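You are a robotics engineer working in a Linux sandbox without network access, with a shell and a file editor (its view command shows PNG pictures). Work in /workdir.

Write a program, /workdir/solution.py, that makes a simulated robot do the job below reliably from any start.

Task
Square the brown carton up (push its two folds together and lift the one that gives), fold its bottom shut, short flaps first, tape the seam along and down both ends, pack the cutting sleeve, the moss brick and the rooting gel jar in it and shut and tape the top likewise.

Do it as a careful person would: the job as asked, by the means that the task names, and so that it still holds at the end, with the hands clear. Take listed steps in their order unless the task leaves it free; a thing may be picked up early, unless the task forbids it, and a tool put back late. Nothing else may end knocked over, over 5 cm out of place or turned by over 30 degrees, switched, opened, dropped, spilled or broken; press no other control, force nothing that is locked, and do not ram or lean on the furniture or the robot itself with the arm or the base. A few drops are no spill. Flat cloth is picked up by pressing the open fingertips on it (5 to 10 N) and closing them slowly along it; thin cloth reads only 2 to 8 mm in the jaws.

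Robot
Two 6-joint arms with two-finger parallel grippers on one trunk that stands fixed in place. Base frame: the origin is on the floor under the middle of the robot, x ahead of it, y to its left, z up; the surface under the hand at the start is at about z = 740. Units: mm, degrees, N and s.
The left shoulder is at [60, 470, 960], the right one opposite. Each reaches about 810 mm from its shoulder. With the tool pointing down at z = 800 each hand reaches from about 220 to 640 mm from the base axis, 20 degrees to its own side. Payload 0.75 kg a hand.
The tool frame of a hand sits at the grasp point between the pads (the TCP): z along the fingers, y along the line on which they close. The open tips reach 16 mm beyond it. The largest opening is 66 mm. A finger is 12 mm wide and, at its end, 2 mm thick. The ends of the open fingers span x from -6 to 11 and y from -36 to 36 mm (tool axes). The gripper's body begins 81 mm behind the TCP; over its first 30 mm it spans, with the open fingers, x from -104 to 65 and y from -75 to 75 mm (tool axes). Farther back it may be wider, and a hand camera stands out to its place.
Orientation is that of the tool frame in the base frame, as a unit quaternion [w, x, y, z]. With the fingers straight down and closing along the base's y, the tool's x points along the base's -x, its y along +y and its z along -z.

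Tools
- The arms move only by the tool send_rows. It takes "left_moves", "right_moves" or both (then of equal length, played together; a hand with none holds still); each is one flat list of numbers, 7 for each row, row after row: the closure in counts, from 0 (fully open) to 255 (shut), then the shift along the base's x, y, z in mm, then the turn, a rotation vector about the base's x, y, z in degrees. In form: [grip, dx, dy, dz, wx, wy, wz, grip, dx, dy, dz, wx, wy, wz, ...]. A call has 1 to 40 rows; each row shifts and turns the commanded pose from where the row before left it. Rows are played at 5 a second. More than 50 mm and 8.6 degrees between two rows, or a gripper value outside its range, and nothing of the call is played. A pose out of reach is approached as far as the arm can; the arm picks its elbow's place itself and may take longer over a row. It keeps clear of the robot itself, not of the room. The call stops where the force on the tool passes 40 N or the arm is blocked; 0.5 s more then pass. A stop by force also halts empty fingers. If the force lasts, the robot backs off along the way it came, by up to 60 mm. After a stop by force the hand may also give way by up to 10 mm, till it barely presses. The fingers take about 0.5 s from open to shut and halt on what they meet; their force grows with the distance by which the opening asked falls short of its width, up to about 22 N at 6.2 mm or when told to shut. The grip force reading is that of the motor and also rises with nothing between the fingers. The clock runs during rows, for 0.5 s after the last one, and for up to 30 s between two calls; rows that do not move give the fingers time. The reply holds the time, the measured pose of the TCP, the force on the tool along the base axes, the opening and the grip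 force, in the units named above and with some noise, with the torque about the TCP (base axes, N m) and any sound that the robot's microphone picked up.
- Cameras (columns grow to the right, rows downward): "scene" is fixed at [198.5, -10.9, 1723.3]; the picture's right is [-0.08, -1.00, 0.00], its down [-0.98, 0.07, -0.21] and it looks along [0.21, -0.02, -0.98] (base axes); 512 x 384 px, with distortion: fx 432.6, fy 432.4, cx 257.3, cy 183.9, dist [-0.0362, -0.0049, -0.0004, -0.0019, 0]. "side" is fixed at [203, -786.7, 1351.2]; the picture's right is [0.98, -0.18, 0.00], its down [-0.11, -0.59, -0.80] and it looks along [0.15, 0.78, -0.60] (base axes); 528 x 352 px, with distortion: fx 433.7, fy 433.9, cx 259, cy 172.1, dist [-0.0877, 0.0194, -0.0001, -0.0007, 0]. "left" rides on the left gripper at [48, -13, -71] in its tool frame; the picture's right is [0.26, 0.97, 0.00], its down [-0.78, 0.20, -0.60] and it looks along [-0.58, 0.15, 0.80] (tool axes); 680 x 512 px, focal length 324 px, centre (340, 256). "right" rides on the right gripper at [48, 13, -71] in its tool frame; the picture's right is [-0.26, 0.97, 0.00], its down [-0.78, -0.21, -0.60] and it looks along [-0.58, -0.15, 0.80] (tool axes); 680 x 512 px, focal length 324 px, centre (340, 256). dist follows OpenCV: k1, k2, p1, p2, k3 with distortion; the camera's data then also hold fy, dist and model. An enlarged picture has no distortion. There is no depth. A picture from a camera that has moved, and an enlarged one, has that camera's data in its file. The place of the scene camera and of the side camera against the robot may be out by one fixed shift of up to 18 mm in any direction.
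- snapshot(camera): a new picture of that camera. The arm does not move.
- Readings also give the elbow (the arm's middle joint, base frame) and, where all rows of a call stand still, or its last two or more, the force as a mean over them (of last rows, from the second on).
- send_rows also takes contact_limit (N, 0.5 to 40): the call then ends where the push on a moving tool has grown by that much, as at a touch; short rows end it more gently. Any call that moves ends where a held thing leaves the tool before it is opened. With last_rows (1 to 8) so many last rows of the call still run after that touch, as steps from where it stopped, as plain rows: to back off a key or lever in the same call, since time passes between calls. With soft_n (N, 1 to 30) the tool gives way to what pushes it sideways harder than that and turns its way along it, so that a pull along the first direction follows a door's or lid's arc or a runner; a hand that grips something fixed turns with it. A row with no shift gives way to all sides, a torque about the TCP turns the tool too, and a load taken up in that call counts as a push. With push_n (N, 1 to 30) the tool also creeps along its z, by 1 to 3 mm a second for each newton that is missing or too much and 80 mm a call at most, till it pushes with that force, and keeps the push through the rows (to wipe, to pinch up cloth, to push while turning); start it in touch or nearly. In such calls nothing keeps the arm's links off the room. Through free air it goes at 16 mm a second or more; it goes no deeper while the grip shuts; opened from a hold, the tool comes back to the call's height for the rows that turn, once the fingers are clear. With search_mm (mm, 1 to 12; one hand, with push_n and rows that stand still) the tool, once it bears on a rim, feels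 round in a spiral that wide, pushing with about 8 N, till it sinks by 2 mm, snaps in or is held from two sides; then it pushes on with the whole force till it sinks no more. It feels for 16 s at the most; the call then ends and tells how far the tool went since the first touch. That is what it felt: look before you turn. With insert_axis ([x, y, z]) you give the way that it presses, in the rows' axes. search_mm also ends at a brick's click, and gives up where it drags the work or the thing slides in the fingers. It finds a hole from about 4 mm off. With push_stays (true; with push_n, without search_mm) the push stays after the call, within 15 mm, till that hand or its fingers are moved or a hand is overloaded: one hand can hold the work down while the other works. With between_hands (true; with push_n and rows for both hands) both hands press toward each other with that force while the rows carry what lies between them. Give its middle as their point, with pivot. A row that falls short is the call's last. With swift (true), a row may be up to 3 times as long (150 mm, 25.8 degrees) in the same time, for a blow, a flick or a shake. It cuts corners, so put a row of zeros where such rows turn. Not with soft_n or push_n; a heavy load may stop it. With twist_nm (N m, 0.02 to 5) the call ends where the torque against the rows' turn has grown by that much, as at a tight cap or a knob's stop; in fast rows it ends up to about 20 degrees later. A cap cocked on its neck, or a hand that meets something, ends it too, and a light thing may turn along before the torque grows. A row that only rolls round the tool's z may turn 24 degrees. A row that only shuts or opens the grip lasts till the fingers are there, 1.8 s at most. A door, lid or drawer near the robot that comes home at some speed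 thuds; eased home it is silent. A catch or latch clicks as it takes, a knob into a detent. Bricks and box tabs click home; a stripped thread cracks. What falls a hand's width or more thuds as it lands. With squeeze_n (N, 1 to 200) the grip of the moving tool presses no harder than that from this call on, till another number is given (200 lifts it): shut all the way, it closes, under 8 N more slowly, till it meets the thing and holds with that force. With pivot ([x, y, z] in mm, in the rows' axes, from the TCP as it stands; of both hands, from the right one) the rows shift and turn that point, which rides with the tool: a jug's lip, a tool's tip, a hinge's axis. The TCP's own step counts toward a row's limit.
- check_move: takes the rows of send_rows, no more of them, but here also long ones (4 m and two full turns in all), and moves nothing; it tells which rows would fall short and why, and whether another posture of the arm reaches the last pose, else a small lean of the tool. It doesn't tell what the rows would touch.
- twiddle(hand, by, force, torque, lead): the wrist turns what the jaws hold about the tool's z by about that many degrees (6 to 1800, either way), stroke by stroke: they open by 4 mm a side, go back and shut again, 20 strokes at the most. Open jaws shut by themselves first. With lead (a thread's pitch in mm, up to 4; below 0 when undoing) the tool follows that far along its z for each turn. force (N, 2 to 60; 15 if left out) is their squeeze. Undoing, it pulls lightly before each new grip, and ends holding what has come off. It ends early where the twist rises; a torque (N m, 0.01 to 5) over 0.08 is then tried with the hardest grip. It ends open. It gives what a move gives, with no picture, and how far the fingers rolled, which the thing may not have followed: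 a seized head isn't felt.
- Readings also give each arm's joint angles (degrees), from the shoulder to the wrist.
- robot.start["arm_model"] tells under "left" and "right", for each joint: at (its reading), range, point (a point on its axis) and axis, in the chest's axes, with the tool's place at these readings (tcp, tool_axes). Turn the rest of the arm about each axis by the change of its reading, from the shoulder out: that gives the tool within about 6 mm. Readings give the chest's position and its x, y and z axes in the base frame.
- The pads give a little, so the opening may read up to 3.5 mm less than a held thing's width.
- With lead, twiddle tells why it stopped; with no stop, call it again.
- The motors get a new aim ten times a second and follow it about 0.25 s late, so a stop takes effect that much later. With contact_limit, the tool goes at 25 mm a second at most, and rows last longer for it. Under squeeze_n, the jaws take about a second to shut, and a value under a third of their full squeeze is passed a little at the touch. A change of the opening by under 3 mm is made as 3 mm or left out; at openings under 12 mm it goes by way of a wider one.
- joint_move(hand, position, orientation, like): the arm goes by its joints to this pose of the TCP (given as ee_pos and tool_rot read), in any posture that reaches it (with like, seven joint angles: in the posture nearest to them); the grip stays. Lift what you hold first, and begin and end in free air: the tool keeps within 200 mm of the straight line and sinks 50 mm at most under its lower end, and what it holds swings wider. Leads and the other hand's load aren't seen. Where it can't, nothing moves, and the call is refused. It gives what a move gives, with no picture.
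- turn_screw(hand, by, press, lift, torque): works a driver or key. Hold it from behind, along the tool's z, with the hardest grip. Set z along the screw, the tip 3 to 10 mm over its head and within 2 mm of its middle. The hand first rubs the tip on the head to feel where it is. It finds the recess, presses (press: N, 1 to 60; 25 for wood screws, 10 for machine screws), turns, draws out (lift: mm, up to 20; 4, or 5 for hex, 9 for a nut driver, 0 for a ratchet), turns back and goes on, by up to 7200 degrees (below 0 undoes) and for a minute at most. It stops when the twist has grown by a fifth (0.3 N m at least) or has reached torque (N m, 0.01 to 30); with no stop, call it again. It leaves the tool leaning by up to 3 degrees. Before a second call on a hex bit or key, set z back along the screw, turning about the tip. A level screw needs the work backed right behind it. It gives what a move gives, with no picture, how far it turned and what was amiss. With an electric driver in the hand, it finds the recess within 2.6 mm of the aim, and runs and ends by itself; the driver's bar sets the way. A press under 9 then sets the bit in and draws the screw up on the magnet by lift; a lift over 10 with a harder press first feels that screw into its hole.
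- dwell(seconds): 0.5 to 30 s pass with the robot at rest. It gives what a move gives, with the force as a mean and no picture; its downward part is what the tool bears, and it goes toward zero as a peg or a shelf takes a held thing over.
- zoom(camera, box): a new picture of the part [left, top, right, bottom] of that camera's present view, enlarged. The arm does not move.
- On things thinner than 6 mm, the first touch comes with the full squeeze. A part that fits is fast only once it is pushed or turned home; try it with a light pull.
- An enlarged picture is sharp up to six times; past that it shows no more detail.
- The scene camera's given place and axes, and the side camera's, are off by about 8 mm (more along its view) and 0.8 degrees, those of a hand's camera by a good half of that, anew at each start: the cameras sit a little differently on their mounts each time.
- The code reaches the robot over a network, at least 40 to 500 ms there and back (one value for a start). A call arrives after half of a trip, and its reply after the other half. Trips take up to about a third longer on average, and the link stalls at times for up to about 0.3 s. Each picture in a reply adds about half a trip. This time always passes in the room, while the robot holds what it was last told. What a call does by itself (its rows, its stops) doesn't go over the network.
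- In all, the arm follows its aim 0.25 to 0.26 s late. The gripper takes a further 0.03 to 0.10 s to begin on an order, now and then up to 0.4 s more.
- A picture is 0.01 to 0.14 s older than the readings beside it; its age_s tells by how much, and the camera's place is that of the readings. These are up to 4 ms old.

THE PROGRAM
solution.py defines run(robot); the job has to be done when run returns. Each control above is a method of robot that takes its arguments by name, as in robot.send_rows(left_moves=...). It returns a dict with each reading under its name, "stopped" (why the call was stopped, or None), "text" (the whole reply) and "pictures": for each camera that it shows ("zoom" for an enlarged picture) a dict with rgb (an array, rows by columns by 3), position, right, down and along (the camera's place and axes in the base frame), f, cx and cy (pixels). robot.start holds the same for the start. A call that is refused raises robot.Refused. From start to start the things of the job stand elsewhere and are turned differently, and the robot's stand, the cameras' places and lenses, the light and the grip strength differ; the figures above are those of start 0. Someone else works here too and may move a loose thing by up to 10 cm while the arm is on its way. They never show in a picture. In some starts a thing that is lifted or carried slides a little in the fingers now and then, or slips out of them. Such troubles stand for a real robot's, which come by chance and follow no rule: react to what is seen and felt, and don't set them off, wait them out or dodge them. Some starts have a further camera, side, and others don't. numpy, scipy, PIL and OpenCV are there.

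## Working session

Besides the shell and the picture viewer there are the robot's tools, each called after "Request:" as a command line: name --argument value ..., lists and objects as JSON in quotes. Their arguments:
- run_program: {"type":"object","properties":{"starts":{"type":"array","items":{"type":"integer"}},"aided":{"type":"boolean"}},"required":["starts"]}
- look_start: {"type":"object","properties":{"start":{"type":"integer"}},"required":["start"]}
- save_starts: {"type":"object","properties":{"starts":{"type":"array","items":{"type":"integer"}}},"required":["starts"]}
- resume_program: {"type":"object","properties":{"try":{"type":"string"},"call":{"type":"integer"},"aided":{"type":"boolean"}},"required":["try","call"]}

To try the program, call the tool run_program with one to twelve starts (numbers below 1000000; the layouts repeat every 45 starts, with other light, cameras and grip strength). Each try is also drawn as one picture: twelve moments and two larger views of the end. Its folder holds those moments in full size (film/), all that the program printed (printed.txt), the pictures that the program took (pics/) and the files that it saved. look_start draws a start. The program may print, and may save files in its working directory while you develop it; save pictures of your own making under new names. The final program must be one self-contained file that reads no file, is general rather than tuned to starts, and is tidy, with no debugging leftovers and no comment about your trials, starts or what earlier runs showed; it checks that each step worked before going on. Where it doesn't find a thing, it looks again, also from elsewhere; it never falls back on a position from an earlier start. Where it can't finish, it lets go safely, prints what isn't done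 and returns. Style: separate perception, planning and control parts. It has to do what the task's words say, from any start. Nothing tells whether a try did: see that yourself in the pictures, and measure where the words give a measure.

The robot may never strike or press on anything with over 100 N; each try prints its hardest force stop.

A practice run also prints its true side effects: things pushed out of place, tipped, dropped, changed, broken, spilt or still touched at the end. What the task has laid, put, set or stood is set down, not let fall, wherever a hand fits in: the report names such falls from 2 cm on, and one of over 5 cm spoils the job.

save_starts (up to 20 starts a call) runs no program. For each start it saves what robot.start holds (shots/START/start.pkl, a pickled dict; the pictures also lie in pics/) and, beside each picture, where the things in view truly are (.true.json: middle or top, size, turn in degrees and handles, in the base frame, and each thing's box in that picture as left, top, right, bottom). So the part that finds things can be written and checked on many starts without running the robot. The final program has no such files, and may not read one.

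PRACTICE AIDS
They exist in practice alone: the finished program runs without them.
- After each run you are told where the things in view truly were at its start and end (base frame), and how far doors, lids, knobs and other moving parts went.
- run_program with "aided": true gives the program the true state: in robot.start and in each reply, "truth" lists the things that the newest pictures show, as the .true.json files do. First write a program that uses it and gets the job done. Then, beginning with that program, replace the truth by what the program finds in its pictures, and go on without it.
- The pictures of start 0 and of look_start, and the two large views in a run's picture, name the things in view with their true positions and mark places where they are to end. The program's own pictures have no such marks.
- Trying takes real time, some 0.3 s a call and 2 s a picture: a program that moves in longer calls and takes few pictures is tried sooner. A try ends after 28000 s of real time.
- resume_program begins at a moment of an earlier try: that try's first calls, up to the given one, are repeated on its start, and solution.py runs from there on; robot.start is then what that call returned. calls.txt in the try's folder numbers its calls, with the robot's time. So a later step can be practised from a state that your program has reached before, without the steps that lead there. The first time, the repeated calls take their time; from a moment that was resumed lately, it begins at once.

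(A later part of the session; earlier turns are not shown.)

```bash
cd /workdir && cat prog/70_job.py
```

```text
# ======================================================================================
# The job
# ======================================================================================

class Scene:
    """What is known about the things on the table, and the looks that keep it up to date."""

    def __init__(self, rig):
        self.rig = rig
        self.carton = self.gun = self.bounds = self.site = None
        self.goods = {}

    def note(self, thing):
        """Take a thing to be where it was last seen or put."""
        if isinstance(thing, Good):
            self.goods[thing.name], name = thing, thing.name
        else:
            name = type(thing).__name__.lower()
            setattr(self, name, thing)
        self.rig.room.things[name] = thing.boxes()
        return thing

    def calibrate(self):
        """Find the flat carton, and both arms' errors against it."""
        rig, views = self.rig, []
        rig.rest()
        for hand in HANDS:
            views.append(rig.look(hand, vec(420, SIDE[hand] * 60 - 120, TABLE), SIDE[hand] * 110, 75, 480))
            rig.rest(hand)
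        carton = search_carton(views, Carton.flat(420, -150, -90), 200, (-40, -20, 0, 20, 40))
        for hand, arm in rig.arms.items():
            for q in plan_calibration(arm, rig.gauge(hand), carton.centre, rig.q(hand)):
                rig.travel(hand, q)
                views.append(rig.view(hand))
            rig.rest(hand)
        for view in views:
            view.white = rig.white(view.arm.hand)
        carton, shares = calibrate(views, carton)
        carton, share = locate_carton(self.carton_views(carton), [carton])
        if min(share + 0.1, *(np.median(shares[[view.arm is arm for view in views]]) for arm in rig.arms.values())) < 0.6:
            raise Setback("the pictures of the flat carton do not agree")
        self.note(carton)

    def sweep(self, turn=0):
        """Views of all the table's left part."""
        looks = ((360, 60, 100, 65), (520, 60, 140, 65), (520, 220, 180, 70), (360, 220, 60, 75), (440, 130, 190, 55), (400, 380, 180, 80))
        return [self.rig.look("left", vec(x, y, TABLE), azimuth + turn, elevation, 430) for x, y, azimuth, elevation in looks]

    def survey(self):
        """Find the goods, the borders of the free table top, and the gun."""
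        self.rig.rest("right")
        views = []
        for turn in (0, 25, -25):
            views += self.sweep(turn)
            goods = [find_good(name, size, views, vec(440, 130, TABLE), 240) for name, size in Good.SIZES.items()]
            bounds = find_bounds(views)
            if min(score for _, score in goods) > 0.4 and min(score for score, _ in bounds[1:]) > 0.25:
                break
        else:
            raise Setback("the goods are not all to be seen")
        self.bounds = [bound for _, bound in bounds]
        for good, _ in goods:
            self.note(good)
        self.rig.rest()
        self.seek_gun()
        self.rig.room.furnish(*self.bounds)
        self.site = plan_site(self.bounds[0])

    def seek_gun(self):
        for x, y, *sides in ((430, -570, (180, 80), (120, 65)), (430, -400, (200, 70), (-90, 65)), (450, -700, (150, 65), (90, 70))):
            gun, score = find_gun([self.rig.look("right", vec(x, y, TABLE), *side, 460) for side in sides])
            if score > 0.4:
                return self.note(gun)
        raise Setback("the tape gun is not to be seen")

    def seek_good(self, name):
        good = self.goods[name]
        views = [self.rig.look("left", good.top, azimuth, 70, 400) for azimuth in (100, 170)]
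        for turn in (0, 25, -25):
            found, score = find_good(name, Good.SIZES[name], views, good.place * (1, 1, 0) + up(TABLE), 200, self.carton.boxes())
            if score > 0.4:
                return self.note(found)
            views += self.sweep(turn)
        raise Setback(f"the {name} is not to be seen")

    def carton_views(self, carton, azimuth=125, elevation=55, distance=420):
        return [self.rig.look(hand, carton.centre, SIDE[hand] * azimuth, elevation, distance) for hand in HANDS]

    def observe(self, *guesses):
        """Look at the carton from both sides; the guesses are how it may have changed, the likeliest first."""
        guesses = [*guesses, self.carton]
        carton = self.note(guesses[0])
        for viewpoint in ((125, 55, 420), (110, 62, 480), (140, 50, 400)):
            carton, share = locate_carton(self.carton_views(carton, *viewpoint), guesses)
            if share > 0.48:
                return self.note(carton)
        raise GiveUp("the carton is not to be seen as it should be")

    def bare_half(self, hand):
        """Whether tape is missing on the seam's half at this hand's side."""
        carton, side = self.carton.facing(90), SIDE[hand]
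        target = carton.at(side * 85, 0, 35)
        return all(bare_length(self.rig.look(hand, target, side * azimuth, elevation, 300), carton, side) > 3
                   for azimuth, elevation in ((105, 40), (125, 32)))

    def shows_packed(self, goal):
        """Whether a good lies in the carton about where it was put."""
        views = [self.rig.look("left", goal.top, azimuth, 78, 330) for azimuth in (100, 200)]
        return find_good(goal.name, goal.size, views, goal.place, 30, self.carton.boxes())[1] > 0.2

    def held_gun(self, guess):
        """The gun's pose in the right hand, as the left one sees it from holding the flaps down."""
        view = self.rig.view("left", alone=True)
        view.hide([np.array([self.carton.facing(90).at(x, y, Carton.RIM + 4) for x in (-116, 100) for y in (-80, 80)])])
        held, score = find_held_gun(view, self.rig.pose("right"), guess)
        if score < 0.5:
            raise Setback("the tape gun is not to be seen in the hand")
        return held


class Job:
    """The steps of the job. Each is repeated until it is seen to have worked."""

    def __init__(self, robot):
        self.rig = Rig(robot)
        self.scene = Scene(self.rig)
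        self.hopes, self.confirmed = [], False
        self.borne = self.gun_home = None

    @property
    def carton(self):
        return self.scene.carton

    def attempt(self, what, act, done, tries=4):
        for _ in range(tries):
            if done():
                return
            try:
                act()
            except Setback as setback:
                print(f"Trying to {what}: {setback}.")
                self.recover()
        if not done():
            raise GiveUp(f"could not {what}")

    def let_go(self):
        """Put down what the hands bear, and draw them clear."""
        rig = self.rig
        for hand in HANDS:
            if hand in rig.laden and rig.opening(hand) < 15:
                rig.laden.remove(hand)
        if "left" in rig.laden:
            self.set_down(*self.borne)
        rig.back_off("left")
        if "right" in rig.laden:
            self.return_gun()
        rig.back_off("right")

    def recover(self):
        """Get clear of whatever went wrong, and look at the carton anew."""
        for _ in range(3):
            try:
                self.let_go()
                if self.carton:
                    before = self.carton
                    self.confirmed = norm(self.observe().place - before.place) < 8
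                return
            except Setback as setback:
                print(f"Getting clear: {setback}.")
        raise GiveUp("the hands do not come clear")

    def observe(self):
        hopes, self.hopes = self.hopes, []
        return self.scene.observe(*hopes)

    def approach(self, ways, *hopes):
        """Go to a plan's first waypoints, and make sure that the carton is still there; `hopes` is what may become of it."""
        self.rig.approach(ways)
        if not self.confirmed and has_moved([self.rig.view(hand) for hand in ways], self.carton):
            raise Setback("the carton is not where it was")
        self.hopes, self.confirmed = hopes, False

    def perform(self, ways, *hopes, **options):
        self.approach(ways, *hopes)
        self.rig.move({hand: way[1:] for hand, way in ways.items()}, **options)

    # ---- finding things

    def get_ready(self):
        self.attempt("find the carton", self.scene.calibrate, lambda: self.carton)
        self.attempt("find the goods and the tape gun", self.scene.survey, lambda: self.scene.site is not None, 2)

    # ---- the goods

    def pick(self, name, grips, onward):
        """Grip a good with the left hand, after a last look at it; gives the grip and the good."""
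        rig, scene = self.rig, self.scene
        for _ in range(4):
            good = scene.goods[name]
            clearance = rig.gauge("left", grip_for(good.size[1] + 18), ignore=[name], alone=True)
            grip, good = plan_pick(rig.arms["left"], clearance, good, grips, onward)
            rig.approach({"left": [grip.hover(good)]})
            seen, score = find_good(name, good.size, [rig.view("left")], good.place, 60)
            turn = 0 if good.round else wrap(seen.yaw - good.yaw, 180)
            if score > 0.3 and norm(seen.place - good.place) < 8 and abs(turn) < 8:
                good = scene.note(seen._replace(yaw=good.yaw + turn))
                for lift in (grip.depth + 12, 0):
                    rig.go("left", grip.on(good, lift), step=15)
                    rig.settle("left")
                rig.set_grip("left", SHUT, hold=6, squeeze_n=8)
                if abs(rig.opening("left") - good.size[1] + 1) < 5:
                    del rig.room.things[name]
                    rig.laden.add("left")
                    self.borne = grip, good
                    return self.borne
                rig.back_off("left")
            scene.seek_good(name)
        raise Setback(f"the {name} cannot be gripped")

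    def release(self, good, room):
        self.rig.laden.discard("left")
        self.rig.set_grip("left", grip_for(good.size[1] + room), squeeze_n=200)

    def set_down(self, grip, spot):
        """Take the good in the left hand over a spot on the table, no lower than it is, and leave it there."""
        rig = self.rig
        here = rig.goal("left")
        height = max(45, here.p[2] - grip.on(spot).p[2])
        if height > 60 or self.carton.boxes().distance(here.p) < 60:
            height = 200
        rig.go("left", Way(here.p * (1, 1, 0) + up(grip.on(spot, height).p[2])), grip.on(spot, height)._replace(grip=SHUT),
               grip.on(spot, 10)._replace(grip=SHUT))
        rig.settle("left")
        rig.shift("left", -up(11), step=5)
        self.release(spot, 18)
        self.scene.note(spot)
        rig.go("left", grip.on(spot, 40), grip.hover(spot))

    def put_aside(self, name):
        scene = self.scene
        grips = [Grip(tilt, 20, offset, lean) for offset, lean in ((0, 0), (-20, 0), (-20, 10), (-30, 18)) for tilt in (15, 25, 35)]
        others = [good for good in scene.goods.values() if good.name != name]
        spot = plan_parking(scene.goods[name], others, scene.site, scene.bounds)
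        grip, good = self.pick(name, grips, lambda grip, good: swing(grip, good, spot, 45) + [grip.on(spot)])
        self.rig.go("left", *swing(grip, good, spot, 45))
        self.set_down(grip, spot)
        seen, score = find_good(name, spot.size, [self.rig.view("left")], spot.place, 60)
        if score > 0.3:
            scene.note(seen)
        else:
            scene.seek_good(name)

    def make_room(self):
        """Put the goods aside that lie where the carton is to be worked on."""
        scene = self.scene
        for name in Good.SIZES:
            self.attempt(f"put the {name} aside", lambda: self.put_aside(name), lambda: not in_the_way(scene.goods[name], scene.site))

    def stow(self, name):
        rig, stowage = self.rig, STOWAGE[name]
        self.bring(90, self.scene.site + PACKING_OFFSET)
        rig.rest("right")
        carton = self.carton.facing(90)
        _, good = self.pick(name, [stowage.grip], lambda _, good: sum(stowage.ways(good, carton), []))
        over, down = stowage.ways(good, carton)
        rig.go("left", *over, step=20)
        rig.settle("left")
        rig.go("left", *down, step=8, turn=4)
        self.release(good, 7)
        rig.go("left", *(way._replace(grip=None) for way in [*down[-2:0:-1], over[-1]]), step=15)
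        self.observe()
        if not self.scene.shows_packed(stowage.goal(good, self.carton.facing(90))):
            raise Setback(f"the {name} is not to be seen in the carton")
        del self.scene.goods[name]

    def pack(self):
        for name in STOWAGE:
            self.attempt(f"pack the {name}", lambda: self.stow(name), lambda: name not in self.scene.goods)

    # ---- squaring the carton up

    def slide_flat(self, goal):
        self.rig.rest("left")
        self.perform(*plan_slide(self.rig.arms, self.carton, goal), step=12)
        self.observe()

    def open_up(self, raised):
        goal = Carton.flat(425, self.scene.site[1] - 97, -92)
        self.attempt("slide the flat carton within reach", lambda: self.slide_flat(goal),
                     lambda: norm(self.carton.place - goal.place) < 25 and abs(self.carton.yaw - goal.yaw) < 8, 7)
        rig, plan = self.rig, Erection(self.carton, raised)
        self.approach(plan.ways(), self.carton.changed(shear=82), self.carton.changed(shear=40))
        rig.move({"left": [plan.left(10, 15)], "right": [plan.near_fold(12, 12)]})
        rig.settle(*HANDS)
        rig.go("left", plan.left(7, -5), plan.left(3, -5), plan.left(3, -10), step=5)
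        height = 0
        for _ in range(5):
            rig.go("right", plan.near_fold(18, height), plan.near_fold(5, height), step=4)
            error = plan.tip(rig.pose("right"))[2] - plan.crease[2]
            if abs(error) < 0.6:
                break
            height -= error
        rig.go("right", plan.near_fold(-12, height), step=3)
        rig.go("right", plan.near_fold(-14, 30), plan.pushing(15, 22), step=5, hold=2)
        for push in (24, 30):
            rig.go("right", plan.pushing(30, push), step=5, hold=2)
            if plan.closed_in(rig.lag("left"), rig.pose("right")) > 8:
                break
        else:
            rig.go("right", plan.pushing(15, 18), plan.near_fold(-8, 2), plan.near_fold(15, 2), step=5)
            raise Setback("the carton does not give")
        for angle, less, tilt in ((40, 2, 25), (55, 4, 30), (70, 6, 38), (80, 6, 38), (90, 6, 38)):
            rig.move({"left": [plan.left(3, -8, tilt)], "right": [plan.pushing(angle, push - less)]}, step=8)
        rig.go("left", plan.left(8, 20, 38), plan.left(70, 110, 38))
        rig.rest("left")
        rig.go("right", *(plan.bearing(angle, -12) for angle in (92, 100, 110, 120, 130, 136)), step=8, turn=3, hold=50)
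        rig.go("right", *(plan.bearing(angle, 0) for angle in (125, 110, 95, 80)), plan.bearing(78, 70), step=10)
        self.observe()

    def stand_up(self):
        rig = self.rig
        for y in range(-30, -140, -10):
            goal = Carton.standing(self.scene.site[0], y, -90)
            reach, carry, leave = plan_stand_up(self.carton, goal)
            if reachable(rig.arms, {"right": reach + carry + leave}):
                break
        else:
            return self.turn(-90, vec(425, -110, TABLE))
        rig.rest("left")
        self.perform({"right": reach}, goal, step=15)
        rig.settle("right")
        rig.set_grip("right", SHUT, squeeze_n=200)
        rig.go("right", *carry[:-1], step=20)
        rig.settle("right")
        rig.go("right", carry[-1], step=6)
        rig.set_grip("right", OPEN)
        rig.go("right", *leave)
        self.observe()

    def square(self):
        raised = itertools.cycle((0.6, 1.8, -0.6))
        self.attempt("push the carton open", lambda: self.open_up(next(raised)), lambda: self.carton.shear > 60, 6)
        self.attempt("stand the carton up", self.stand_up, lambda: not self.carton.lying, 5)

    # ---- moving the carton

    def turn(self, yaw, place):
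        self.perform(*plan_turn(self.carton, place, yaw), step=8, turn=3)
        self.observe()

    def bring(self, yaw, place=None, about=False):
        """Stroke by stroke, bring the standing carton to `place` and line it up with `yaw`, if told with its other end first."""
        place = self.scene.site if place is None else place
        self.scene.note(self.carton.facing(yaw - 180 * about))
        self.attempt("turn the carton", lambda: self.turn(yaw, place),
                     lambda: abs(self.carton.yaw - yaw) < 6 and norm((self.carton.place - place)[:2]) < 18, 10)

    def roll(self):
        """A quarter turn on the way from standing with the shut end up to standing on it."""
        x, y, _ = self.scene.site
        near, far, upright = Carton.on_its_side(x, y, -90), Carton.on_its_side(x, y, 90), Carton.upright(x, y, 90)
        if not self.carton.lying:
            self.bring(90)
            self.perform(plan_roll(self.carton, near, -90), near, upright, far, step=8, turn=4)
        else:
            turn = 90 * np.sign(wrap(self.carton.yaw))
            ways = plan_roll(self.carton, upright, turn)
            if not reachable(self.rig.arms, ways):
                return self.turn(self.carton.yaw + wrap(turn - self.carton.yaw), self.scene.site + (self.carton.place - self.carton.centre))
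            self.perform(ways, upright, step=8, turn=4)
        self.observe()

    def turn_over(self):
        self.attempt("turn the carton over", self.roll, lambda: not self.carton.lying and self.carton.lower.min() > 45, 7)

    # ---- the flaps

    def fold_short_flaps(self, wanted, lean):
        """Long flaps that lean in by more than `lean` are bent out of the way first."""
        self.bring(90)
        if self.carton.upper[::2].max() > lean:
            self.perform(plan_spread(self.carton), self.carton.changed(upper=self.carton.upper - (6, 0, 6, 0)), step=6)
            self.observe()
        again = self.carton.upper[1::2].min() > 45
        inward, outward = plan_short_flaps(self.carton, wanted)
        self.perform(inward, self.carton.changed(shear=90, upper=(0, 90, 0, 90)), step=8, squeeze_n=200)
        self.rig.wait(8 if again else 3)
        self.rig.move(outward, step=12)
        self.observe()

    def fold_flaps(self, wanted):
        if self.carton.upper[::2].max() < 30:
            leans = itertools.count(2, -1.5)
            self.attempt("fold the short flaps", lambda: self.fold_short_flaps(wanted, next(leans)),
                         lambda: self.carton.upper[1::2].min() > wanted)
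        self.bring(0)
        inward, outward = plan_long_flaps(self.carton)
        self.perform(inward, self.carton.changed(upper=np.maximum(self.carton.upper, 52)), step=5, turn=3)
        self.rig.wait(25)
        self.rig.move(outward, step=10)
        self.observe()

    def shut(self):
        """Fold the short flaps down and crease the long ones; these are held shut for the taping."""
        wanted = itertools.count(Carton.DOWN, 3)
        self.attempt("fold the long flaps", lambda: self.fold_flaps(next(wanted)), lambda: self.carton.upper[::2].min() > Carton.CREASED)

    # ---- the tape

    def fetch_gun(self):
        rig, scene = self.rig, self.scene
        for _ in range(3):
            way = plan_gun_lift(scene.gun)
            rig.approach({"right": [way[0]._replace(grip=OPEN), *way[1:]]})
            seen, score = find_gun([rig.view("right")], scene.gun)
            if score > 0.4 and norm(seen.at(Gun.HANDLE) - scene.gun.at(Gun.HANDLE), axis=1).max() < 15:
                break
            scene.seek_gun()
        else:
            raise Setback("the tape gun does not stay where it is seen")
        if self.gun_home is None or norm(seen.p - self.gun_home.p) > 30:
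            self.gun_home = seen
        way = plan_gun_lift(scene.note(seen))
        for point in way[1:3]:
            rig.go("right", point, step=15)
            rig.settle("right")
        rig.set_grip("right", SHUT, hold=6, squeeze_n=8)
        if abs(rig.opening("right") - 22) > 4:
            raise Setback("the tape gun's handle is not between the fingers")
        rig.laden.add("right")
        rig.go("right", *way[3:-1], step=15)
        rig.set_grip("right", SHUT, squeeze_n=200)
        rig.go("right", way[-1], step=15)

    def return_gun(self):
        rig, way = self.rig, plan_gun_lift(self.gun_home)
        if self.carton.boxes().distance(HANGING.carried(*rig.pose("right")).at(Gun.ROLLER)) < 150:
            clear = Taping(self.carton, HANGING).roller(-250, 60, 22)
            rig.shift("right", vec(0, -25, 25), step=10)
            rig.go("right", clear, turn=4)
        rig.go("right", way[-1].shifted(up(30)), step=20, turn=4)
        rig.go("right", *way[:1:-1], step=12)
        rig.laden.remove("right")
        rig.set_grip("right", OPEN)
        self.scene.note(self.gun_home)
        rig.go("right", way[1], way[0])

    def tape_half(self, firmer):
        """While the left hand holds the flaps shut, lay tape from the seam's middle to its right end and down."""
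        rig, held = self.rig, HANGING
        press, release = plan_hold_down(self.carton)
        rig.rest("left")
        self.fetch_gun()
        self.perform({"left": press}, self.carton.changed(upper=np.maximum(self.carton.upper, 90)), step=6)
        for stage in range(3):
            rig.go("right", Taping(self.carton, held).arrive()[stage], step=20, turn=4)
            rig.settle("right")
            held = self.scene.held_gun(held)
        plan = Taping(self.carton, held, firmer)
        rig.go("right", *plan.along(), *plan.down(), *plan.tear(), step=4, turn=2)
        rig.go("left", *release, step=12)
        self.return_gun()
        self.observe()

    def tape_right_half(self):
        firmer = itertools.cycle((0, 2, 3))

        def act():
            self.bring(90, self.scene.site + TAPING_OFFSET)
            self.tape_half(next(firmer))

        self.attempt("tape the seam", act, lambda: self.carton.upper[::2].min() > 80 and not self.scene.bare_half("right"))

    def tape(self):
        self.bring(90, self.scene.site + TAPING_OFFSET)
        self.tape_right_half()
        self.bring(270, self.scene.site + TAPING_OFFSET, about=True)
        self.tape_right_half()

    STEPS = (("get_ready", "find the things"), ("make_room", "make room for the carton"), ("square", "square the carton up"),
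             ("shut", "fold the bottom shut"), ("tape", "tape the bottom"), ("turn_over", "turn the carton over"),
             ("pack", "pack the goods"), ("shut", "fold the top shut"), ("tape", "tape the top"))


def run(robot):
    job, left = Job(robot), list(Job.STEPS)
    try:
        while left:
            getattr(job, left[0][0])()
            del left[0]
        job.rig.rest()
    except (GiveUp, Setback, robot.Refused) as reason:
        print(f"Stopping: {reason}. Not done: {', '.join(what for _, what in left) or 'nothing'}.")
        for last in (job.let_go, job.rig.rest):
            with contextlib.suppress(Setback, robot.Refused):
                last()
```

```bash
cd /workdir && cat prog/55_plans.py
```

```text
# ======================================================================================
# Planning: where to work, and the waypoints of each operation
# ======================================================================================

PACKING_OFFSET, TAPING_OFFSET = vec(0, 45, 0), vec(0, -25, 0)


def plan_site(near):
    """Where the carton is to stand: between the hands, and well on the table."""
    site = vec(370, -15, TABLE)
    return site + vec(np.clip(100 - near.room(site), 0, 35), 0, 0)


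def footprint(good):
    return good.boxes().corners()[0]


def in_the_way(good, site):
    return footprint(good)[:, 1].min() < site[1] + 200


class Grip(namedtuple("Grip", "tilt depth offset lean", defaults=(0, 0))):
    """A hold on a good, with the tips `depth` under its top and `offset` from its middle.

    The tool tilts along the good's length and, where the reach calls for it, leans across it.
    """

    def on(self, good, lift=0.0):
        point = good.top + heading(good.yaw) * self.offset + up(lift - self.depth)
        return fingertip(point, Rz(good.yaw) @ Rx(self.lean) @ aim(0, self.tilt), grip_for(good.size[1] + 18))

    def hover(self, good):
        """From here the hand's camera shows the whole good."""
        way = self._replace(offset=min(self.offset, 35 - good.size[0] / 2)).on(good)
        return way.shifted(-way.R[:, 2] * 110)


def guises(good):
    """The same good, given with each yaw that its shape allows."""
    yaws = range(-180, 91, 30) if good.round else [wrap(good.yaw + turn + 50) - 50 for turn in (0, 180)]
    return [good._replace(yaw=yaw) for yaw in yaws]


def swing(grip, good, goal, lift):
    """The waypoints that carry a good over to lie above its goal."""
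    return [grip.on(good._replace(place=good.place + share * (goal.place - good.place),
                                  yaw=good.yaw + share * (goal.yaw - good.yaw)), lift)._replace(grip=SHUT)
            for share in np.linspace(0, 1, 6)]


def plan_pick(arm, clearance, good, grips, onward):
    """The grip, and the good's guise for it, with the most room and the least strain.

    `onward(grip, good)` gives the waypoints that have to be reachable afterwards.
    """
    options = []
    for (rank, grip), guise in itertools.product(enumerate(grips), guises(good)):
        way = [grip.hover(guise), grip.on(guise, grip.depth + 12), grip.on(guise)]
        if reachable({arm.hand: arm}, {arm.hand: way + onward(grip, guise)}):
            *_, q = postures = [arm.joints(point.p, point.R) for point in way]
            tightness = 8 * max(0, 8 - clearance(q).min()) + 2 * max(map(strain, postures))
            options.append((5 * rank + 0.1 * abs(guise.yaw + 50) + tightness, grip, guise))
    if not options:
        raise Unreachable(f"the {good.name} lies out of reach")
    return min(options, key=lambda option: option[0])[1:]


def plan_parking(good, others, site, bounds):
    """The nearest free place for a good, out of the way, with room for the fingers at its sides."""
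    solid = sum((other.boxes() for other in others), Boxes())
    outline = np.array([(x, y, 0) for x in np.linspace(-1, 1, 7) for y in np.linspace(-1, 1, 5)])
    options = []
    for x, y, yaw in itertools.product(range(270, 600, 10), range(190, 330, 10), (0, 90)):
        spot = good._replace(place=vec(x, y, TABLE), yaw=-yaw)
        points = spot.place + up(10) + outline * spot.size / 2 @ Rz(spot.yaw).T
        fingers = spot.place + up(10) + np.outer((-45, 45), Rz(spot.yaw)[:, 1])
        if not in_the_way(spot, site) and min(bound.room(points).min() for bound in bounds) > 10:
            gap = solid.distance(np.vstack([points, fingers])).min()
            options.append((abs(x - 560) + 4 * abs(y - site[1] - 270) + 30 * max(0, 20 - gap), gap, spot))
    _, gap, spot = min(options, key=lambda option: option[0], default=(0, 0, None))
    if gap < 8:
        raise GiveUp(f"there is no place to put the {good.name} aside")
    return spot


class Stowage(namedtuple("Stowage", "across floor yaw grip twist")):
    """A good's place in the upright carton, and how it gets there.

    All lie in the middle, clear of the short flaps' sweep. A good passes the flaps' edges turned by
    `twist`, and the hand stands straighter while its camera passes them.
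    """

    def goal(self, good, carton):
        place = carton.at(0, -self.across, 0) * (1, 1, 0) + up(TABLE + Carton.CARD + 1 + self.floor)
        return good._replace(place=place, yaw=carton.yaw - 90 + self.yaw)

    def ways(self, good, carton):
        """From the pick over the flaps, and from there down."""
        goal = self.goal(good, carton)
        entry = goal._replace(place=goal.place - heading(carton.yaw - 90) * self.across / 3 - up(self.floor), yaw=goal.yaw + self.twist)
        steep = self.grip._replace(tilt=self.grip.tilt - 7)
        over = [self.grip.on(good, 50), *swing(self.grip, good._replace(place=good.place + up(4)), entry, 195)]
        down = [self.grip.on(entry, 148), steep.on(goal, 112 - self.floor), steep.on(goal, 68 - self.floor),
                self.grip.on(goal, 30 - self.floor / 2), self.grip.on(goal, -1)]
        return [[way._replace(grip=SHUT) for way in part] for part in (over, down)]


STOWAGE = {"cutting sleeve": Stowage(0, 0, 0, Grip(26, 12, 34), -50),
           "moss brick": Stowage(27, 38, 0, Grip(21, 15, 8), 0),
           "rooting gel jar": Stowage(-44, 38, -172, Grip(17, 15, 0), 20)}


def plan_slide(arms, carton, goal):
    """Press on the flat carton and slide it to lie like `goal`; also gives how it ends.

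    It takes both hands, and some sliding to and fro, to turn it. Where the left one does not reach, the right one only brings it nearer.
    """

    def ways(end, pins):
        stages = [Carton(True, carton.state + share * (end.state - carton.state)) for share in np.linspace(0, 1, 5)]
        stages += [end.changed(y=end.place[1] + 35), end] * (abs(end.yaw - carton.yaw) > 4)

        def pin(hand, flat, height=None):
            point = (flat.place + heading(flat.yaw) * pins[hand]) * (1, 1, 0) + up(TABLE + 10)
            return fingertip(point + up(height or -13 * arms[hand].give(point)), inward(hand, 0, 40))

        return {hand: [pin(hand, carton, 45), *(pin(hand, flat) for flat in stages), pin(hand, end, 45)] for hand in pins}, end

    both = ways(goal, {"left": -80, "right": 100})
    return both if reachable(arms, both[0]) else ways(goal.changed(yaw=carton.yaw), {"right": -10})


class Erection:
    """Squaring the flat carton: the left hand stops the left fold, the right one pushes and lifts the other.

    A fold only gives if it is pushed on its crease, so the right fingertip aims for that, or `raised` mm higher.
    """

    def __init__(self, carton, raised):
        carton = carton.changed(z=TABLE + Carton.CARD)
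        self.yaw, self.axes = carton.yaw + 90, Rz(carton.yaw + 90)
        self.stop, self.hinge = carton.folds()[:2]
        self.crease = self.fold(carton.shear if carton.shear > 3.5 else 2) + up(raised)

    def fold(self, angle):
        """Where the right fold is when the walls have opened by `angle`."""
        return self.hinge + self.axes @ vec(0, -cosd(angle), sind(angle)) * Carton.SHORT

    @staticmethod
    def tip(right_pose):
        p, R = right_pose
        return p + R @ vec(0, -JAW / 2, TIP)

    def closed_in(self, left_lag, right_pose):
        """By how much the hands have brought the two folds together."""
        span = self.tip(right_pose) - self.stop - left_lag * (1, 1, 0)
        return Carton.LONG + Carton.SHORT - norm((span @ self.axes)[1:])

    def left(self, out, height, tilt=25):
        R = aim(self.yaw + 90, -tilt)
        return fingertip(self.stop + self.axes @ vec(0, out + 7, height - Carton.CARD), R, OPEN)

    def right(self, point, tilt=25):
        return fingertip(point, inward("right", self.yaw, tilt), OPEN, -1)

    def near_fold(self, out, height):
        return self.right(self.crease + self.axes @ vec(0, -out, height))

    def pushing(self, angle, push):
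        fold = self.fold(angle)
        return self.right(fold + unit(self.stop - fold) * push + self.axes @ vec(0, -4, 2))

    def bearing(self, angle, height):
        """Both right fingertips on the upper corner."""
        return self.right(self.fold(angle) + self.axes @ vec(0, 2, height), 0)

    def ways(self):
        return {"left": [self.left(10, 60), self.left(3, -10), self.left(3, -6, 38)],
                "right": [self.near_fold(12, 52), self.pushing(45, 20), self.pushing(90, 18), self.bearing(133, -8)]}


def wall_pinch(carton, back=0.0):
    """The right hand's grip on the long wall numbered 2, through its upper flap.

    On its way there, `back` mm short of it, the hand comes from higher up, clear of the robot's own body.
    """
    middle = carton.centre + carton.R @ (carton.slant / 2 + vec(35, Carton.CARD / 2 + 0.22 * back, Carton.RIM + 6 + back))
    return Way(middle, carton.R @ Rx(-0.25 * back) @ frame([0, 0, -1], [1, 0, 0]))


def plan_stand_up(carton, goal):
    """The ways to the grip, with the carton through the air, and away from it."""
    start, end = wall_pinch(carton), wall_pinch(goal.changed(shear=carton.shear))
    corners = (carton.boxes().corners().reshape(-1, 3) - start.p) @ start.R
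    turn, carry = rotation_vector(end.R @ start.R.T), []
    for share in np.linspace(0, 1, 11):
        p, R = start.p + share * (end.p - start.p), rotation(share * turn) @ start.R
        carry.append(Way(p + up(max(0, TABLE + 25 - (p + corners @ R.T)[:, 2].min())), R))
    ready = wall_pinch(carton, 100)._replace(grip=OPEN)
    return [ready, start], carry + [end.shifted(-up(2))], [end.shifted(up(45)), end.shifted(up(100) - vec(10, 40, 0))]


def plan_spread(carton):
    """Each hand straddles a long flap and bends it outward, out of the short flaps' way."""
    carton = carton.facing(90)
    axes = {"left": Ry(-30) @ aim(-90, 25), "right": aim(90, 20)}
    return {hand: [fingertip(carton.at(0, -side * out, Carton.RIM + height), Rz(carton.yaw - 90) @ axes[hand], OPEN, -1)
                   for out, height in ((56, 100), (56, 55), (96, 52), (58, 55), (58, 100))] for hand, side in SIDE.items()}


def plan_short_flaps(carton, wanted):
    """Both hands straddle the end walls, and their inner fingers push the short flaps in: the ways in and out.

    The flaps spring back by half, so one that rests short of the angle `wanted` is pinched right against its wall.
    """
    carton = carton.facing(90)
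    axes = Rz(carton.yaw + carton.shear - 180)
    inward, outward = {}, {}
    for hand, side in SIDE.items():
        crease = carton.at(side * Carton.LONG / 2, 0, Carton.LOW_RIM)

        def tip(inside, height, grip=OPEN):
            return fingertip(crease + axes @ vec(20, -side * inside, height), axes @ aim(0, 15), grip, -side)

        angle = carton.upper[2 - side]
        gap = 10 if angle < 45 else 5 if angle < wanted else 17
        arc = [(-25, 115), (-25, 55), (0, 55), (25, 48), (42, 22), (42, 0), (40, -15), (35, -35)]
        inward[hand] = [*(tip(*place) for place in arc), tip(gap, -38, grip_for(gap + 4))]
        outward[hand] = [tip(*place) for place in ((35, -35), (42, 0), (42, 60), (10, 120))]
    return inward, outward


def plan_long_flaps(carton):
    """Each hand sets one finger on a long wall and tips the flap over with the other: the ways in and out."""
    carton = carton.facing(0)

    def ways(*places):
        return {hand: [fingertip(carton.at(0, side * (Carton.SHORT / 2 + Carton.CARD + out), Carton.RIM + height),
                                 inward(hand, carton.yaw, tilt), OPEN, side) for tilt, out, height in places]
                for hand, side in SIDE.items()}

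    return (ways((85, 45, -15), (85, 0, -15), (75, -4, -15), (65, -5, -15), (55, -5, -17), (45, -4, -22),
                 (40, -3, -35), (40, 0, -50), (40, 3, -62)),
            ways((40, 8, -20), (40, 30, 30), (40, 50, 70)))


SQUEEZE, LIFT = 8.0, 22.0


def clamping(tips, stages):
    """Both hands clamp the carton between their shut tips, take it through `stages`, and let go.

    `tips(hand, stage, out)` is the waypoint with the tips `out` off their wall.
    """
    first, last = stages[0], stages[-1]
    return {hand: [tips(hand, first, 35), tips(hand, first, 3), *(tips(hand, stage, -SQUEEZE) for stage in stages),
                   tips(hand, last, 3), tips(hand, last, 40)] for hand in HANDS}


def plan_turn(carton, place, yaw):
    """One stroke that takes the standing carton to `place` and turns it toward `yaw`; also gives how it ends.

    The wrists follow half of the turn; the one that comes near the robot leans back, to stay bent.
    """
    strokes = []
    for quarter, width in ((0, Carton.SHORT), (90, Carton.LONG))[carton.lying:]:
        start = wrap(carton.yaw - quarter, 180)
        turn = np.clip(start + np.clip(yaw - carton.yaw, -54, 54), -45, 45) - start
        strokes.append((abs(start) > 54, round(abs(yaw - carton.yaw - turn)), abs(start), start, turn, width))
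    *_, start, turn, width = min(strokes)
    goal = carton.changed(x=place[0], y=place[1], yaw=carton.yaw + turn)

    def tips(hand, stage, out):
        share, lift = stage
        angle, middle = start + share * turn, carton.centre + share * (goal.centre - carton.centre)
        point = middle + heading(angle + 90) * SIDE[hand] * (width / 2 + Carton.CARD + out) + up(10 + lift)
        lean = 0.42 * max(0, SIDE[hand] * start, SIDE[hand] * (start + turn))
        return fingertip(point, Rz(angle / 2) @ Ry(lean) @ inward(hand, 0, 40))

    return clamping(tips, [(0, 0), *((share, LIFT) for share in np.linspace(0, 1, 9)), (1, 0)]), goal


def plan_roll(carton, goal, turn):
    """One stroke that clamps the end walls and rolls the carton by a quarter `turn` about its length, onto `goal`."""
    start, end = carton.centre, goal.centre
    yaw = wrap(carton.yaw - 90, 180)
    held = -20 * carton.R[:, 2] @ Rz(yaw)
    corners = (carton.boxes().corners().reshape(-1, 3) - start) @ Rz(yaw)

    def tips(hand, stage, out):
        share, lift = stage
        axes = Rz(yaw * (1 - share))
        middle = start + share * (end - start)
        middle[2] = TABLE + lift - (corners @ Ry(turn * share).T)[:, 2].min()
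        point = middle + axes @ (Ry(turn * share) @ held + vec(0, SIDE[hand] * (Carton.LONG / 2 + Carton.CARD + out), 0))
        return fingertip(point, axes @ Ry(turn * (share - 0.5)) @ inward(hand, 0, 49))

    return clamping(tips, [(0, 0), *((share, LIFT) for share in np.linspace(0, 1, 13)), (1, 0)])


HANGING = Gun(vec(2.5, -1.5, 15), Ry(10.3) @ frame([-1, 0, 0], [0, 0, 1]))


def plan_gun_lift(gun):
    """From over the handle down to it, and up again in an arc on which the gun pivots until it hangs."""

    def holding(rise, lift=0.0):
        pivot = gun.at(vec(225, 0, -29) + Ry(rise) @ vec(-225, 0, 26)) + up(lift)
        R = gun.R @ aim(0, 0.55 * rise)
        return Way(pivot - R[:, 2] * 14, R)

    return [holding(0, 110), holding(0, 35), *(holding(rise) for rise in range(0, 71, 10)), holding(70, 45)]


def plan_hold_down(carton):
    """The left fingers press the long flaps shut near the left end: the ways down and up."""
    carton = carton.facing(90)

    def tips(height, opening):
        return fingertip(carton.at(85, 0, Carton.RIM + height), aim(carton.yaw + 180, 45), grip_for(opening))

    return ([tips(95, JAW), tips(40, JAW), tips(25, 58), tips(10, 50), tips(-5, 43), tips(-15, 43)],
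            [tips(10, 43), tips(95, JAW)])


class Taping:
    """The right hand's ways for half a strip: from past the seam's middle to its right end, and down.

    Places are those of the roller's axle, along the seam and over the creases; `lean` is the handle's.
    """

    def __init__(self, carton, held, firmer=0.0):
        self.carton, self.held = carton.facing(90), held
        self.top, self.wall = 3 - firmer, -115 + firmer

    def roller(self, along, height, lean):
        axes = Rz(self.carton.yaw) @ Ry(-lean) @ frame([0, -1, 0], [0, 0, -1])
        R = axes @ self.held.R.T
        return Way(self.carton.at(along, 0, Carton.RIM + height) - R @ self.held.at(Gun.ROLLER), R, SHUT)

    def ways(self, *places):
        return [self.roller(*place) for place in places]

    def arrive(self):
        return self.ways((-200, 45, 22), (-100, 50, 22), (12, 35, 22))

    def along(self):
        return self.ways((12, self.top, 22), (-122, self.top, 22), (-135, 10, 30), (-138, 0, 60), (-138, -15, 96))

    def down(self):
        """Up to the corner first; the carton gives way to the roller, so each stretch presses farther."""
        return self.ways((self.wall, -15, 96), (self.wall + 1, 6, 96), (-138, 6, 96), (-138, -12, 96),
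                         (self.wall + 3, -12, 96), (self.wall + 5.5, -29, 92), (self.wall + 8, -45, 88))

    def tear(self):
        return self.ways((-140, -45, 88), (-170, -25, 88), (-230, -10, 80))
```

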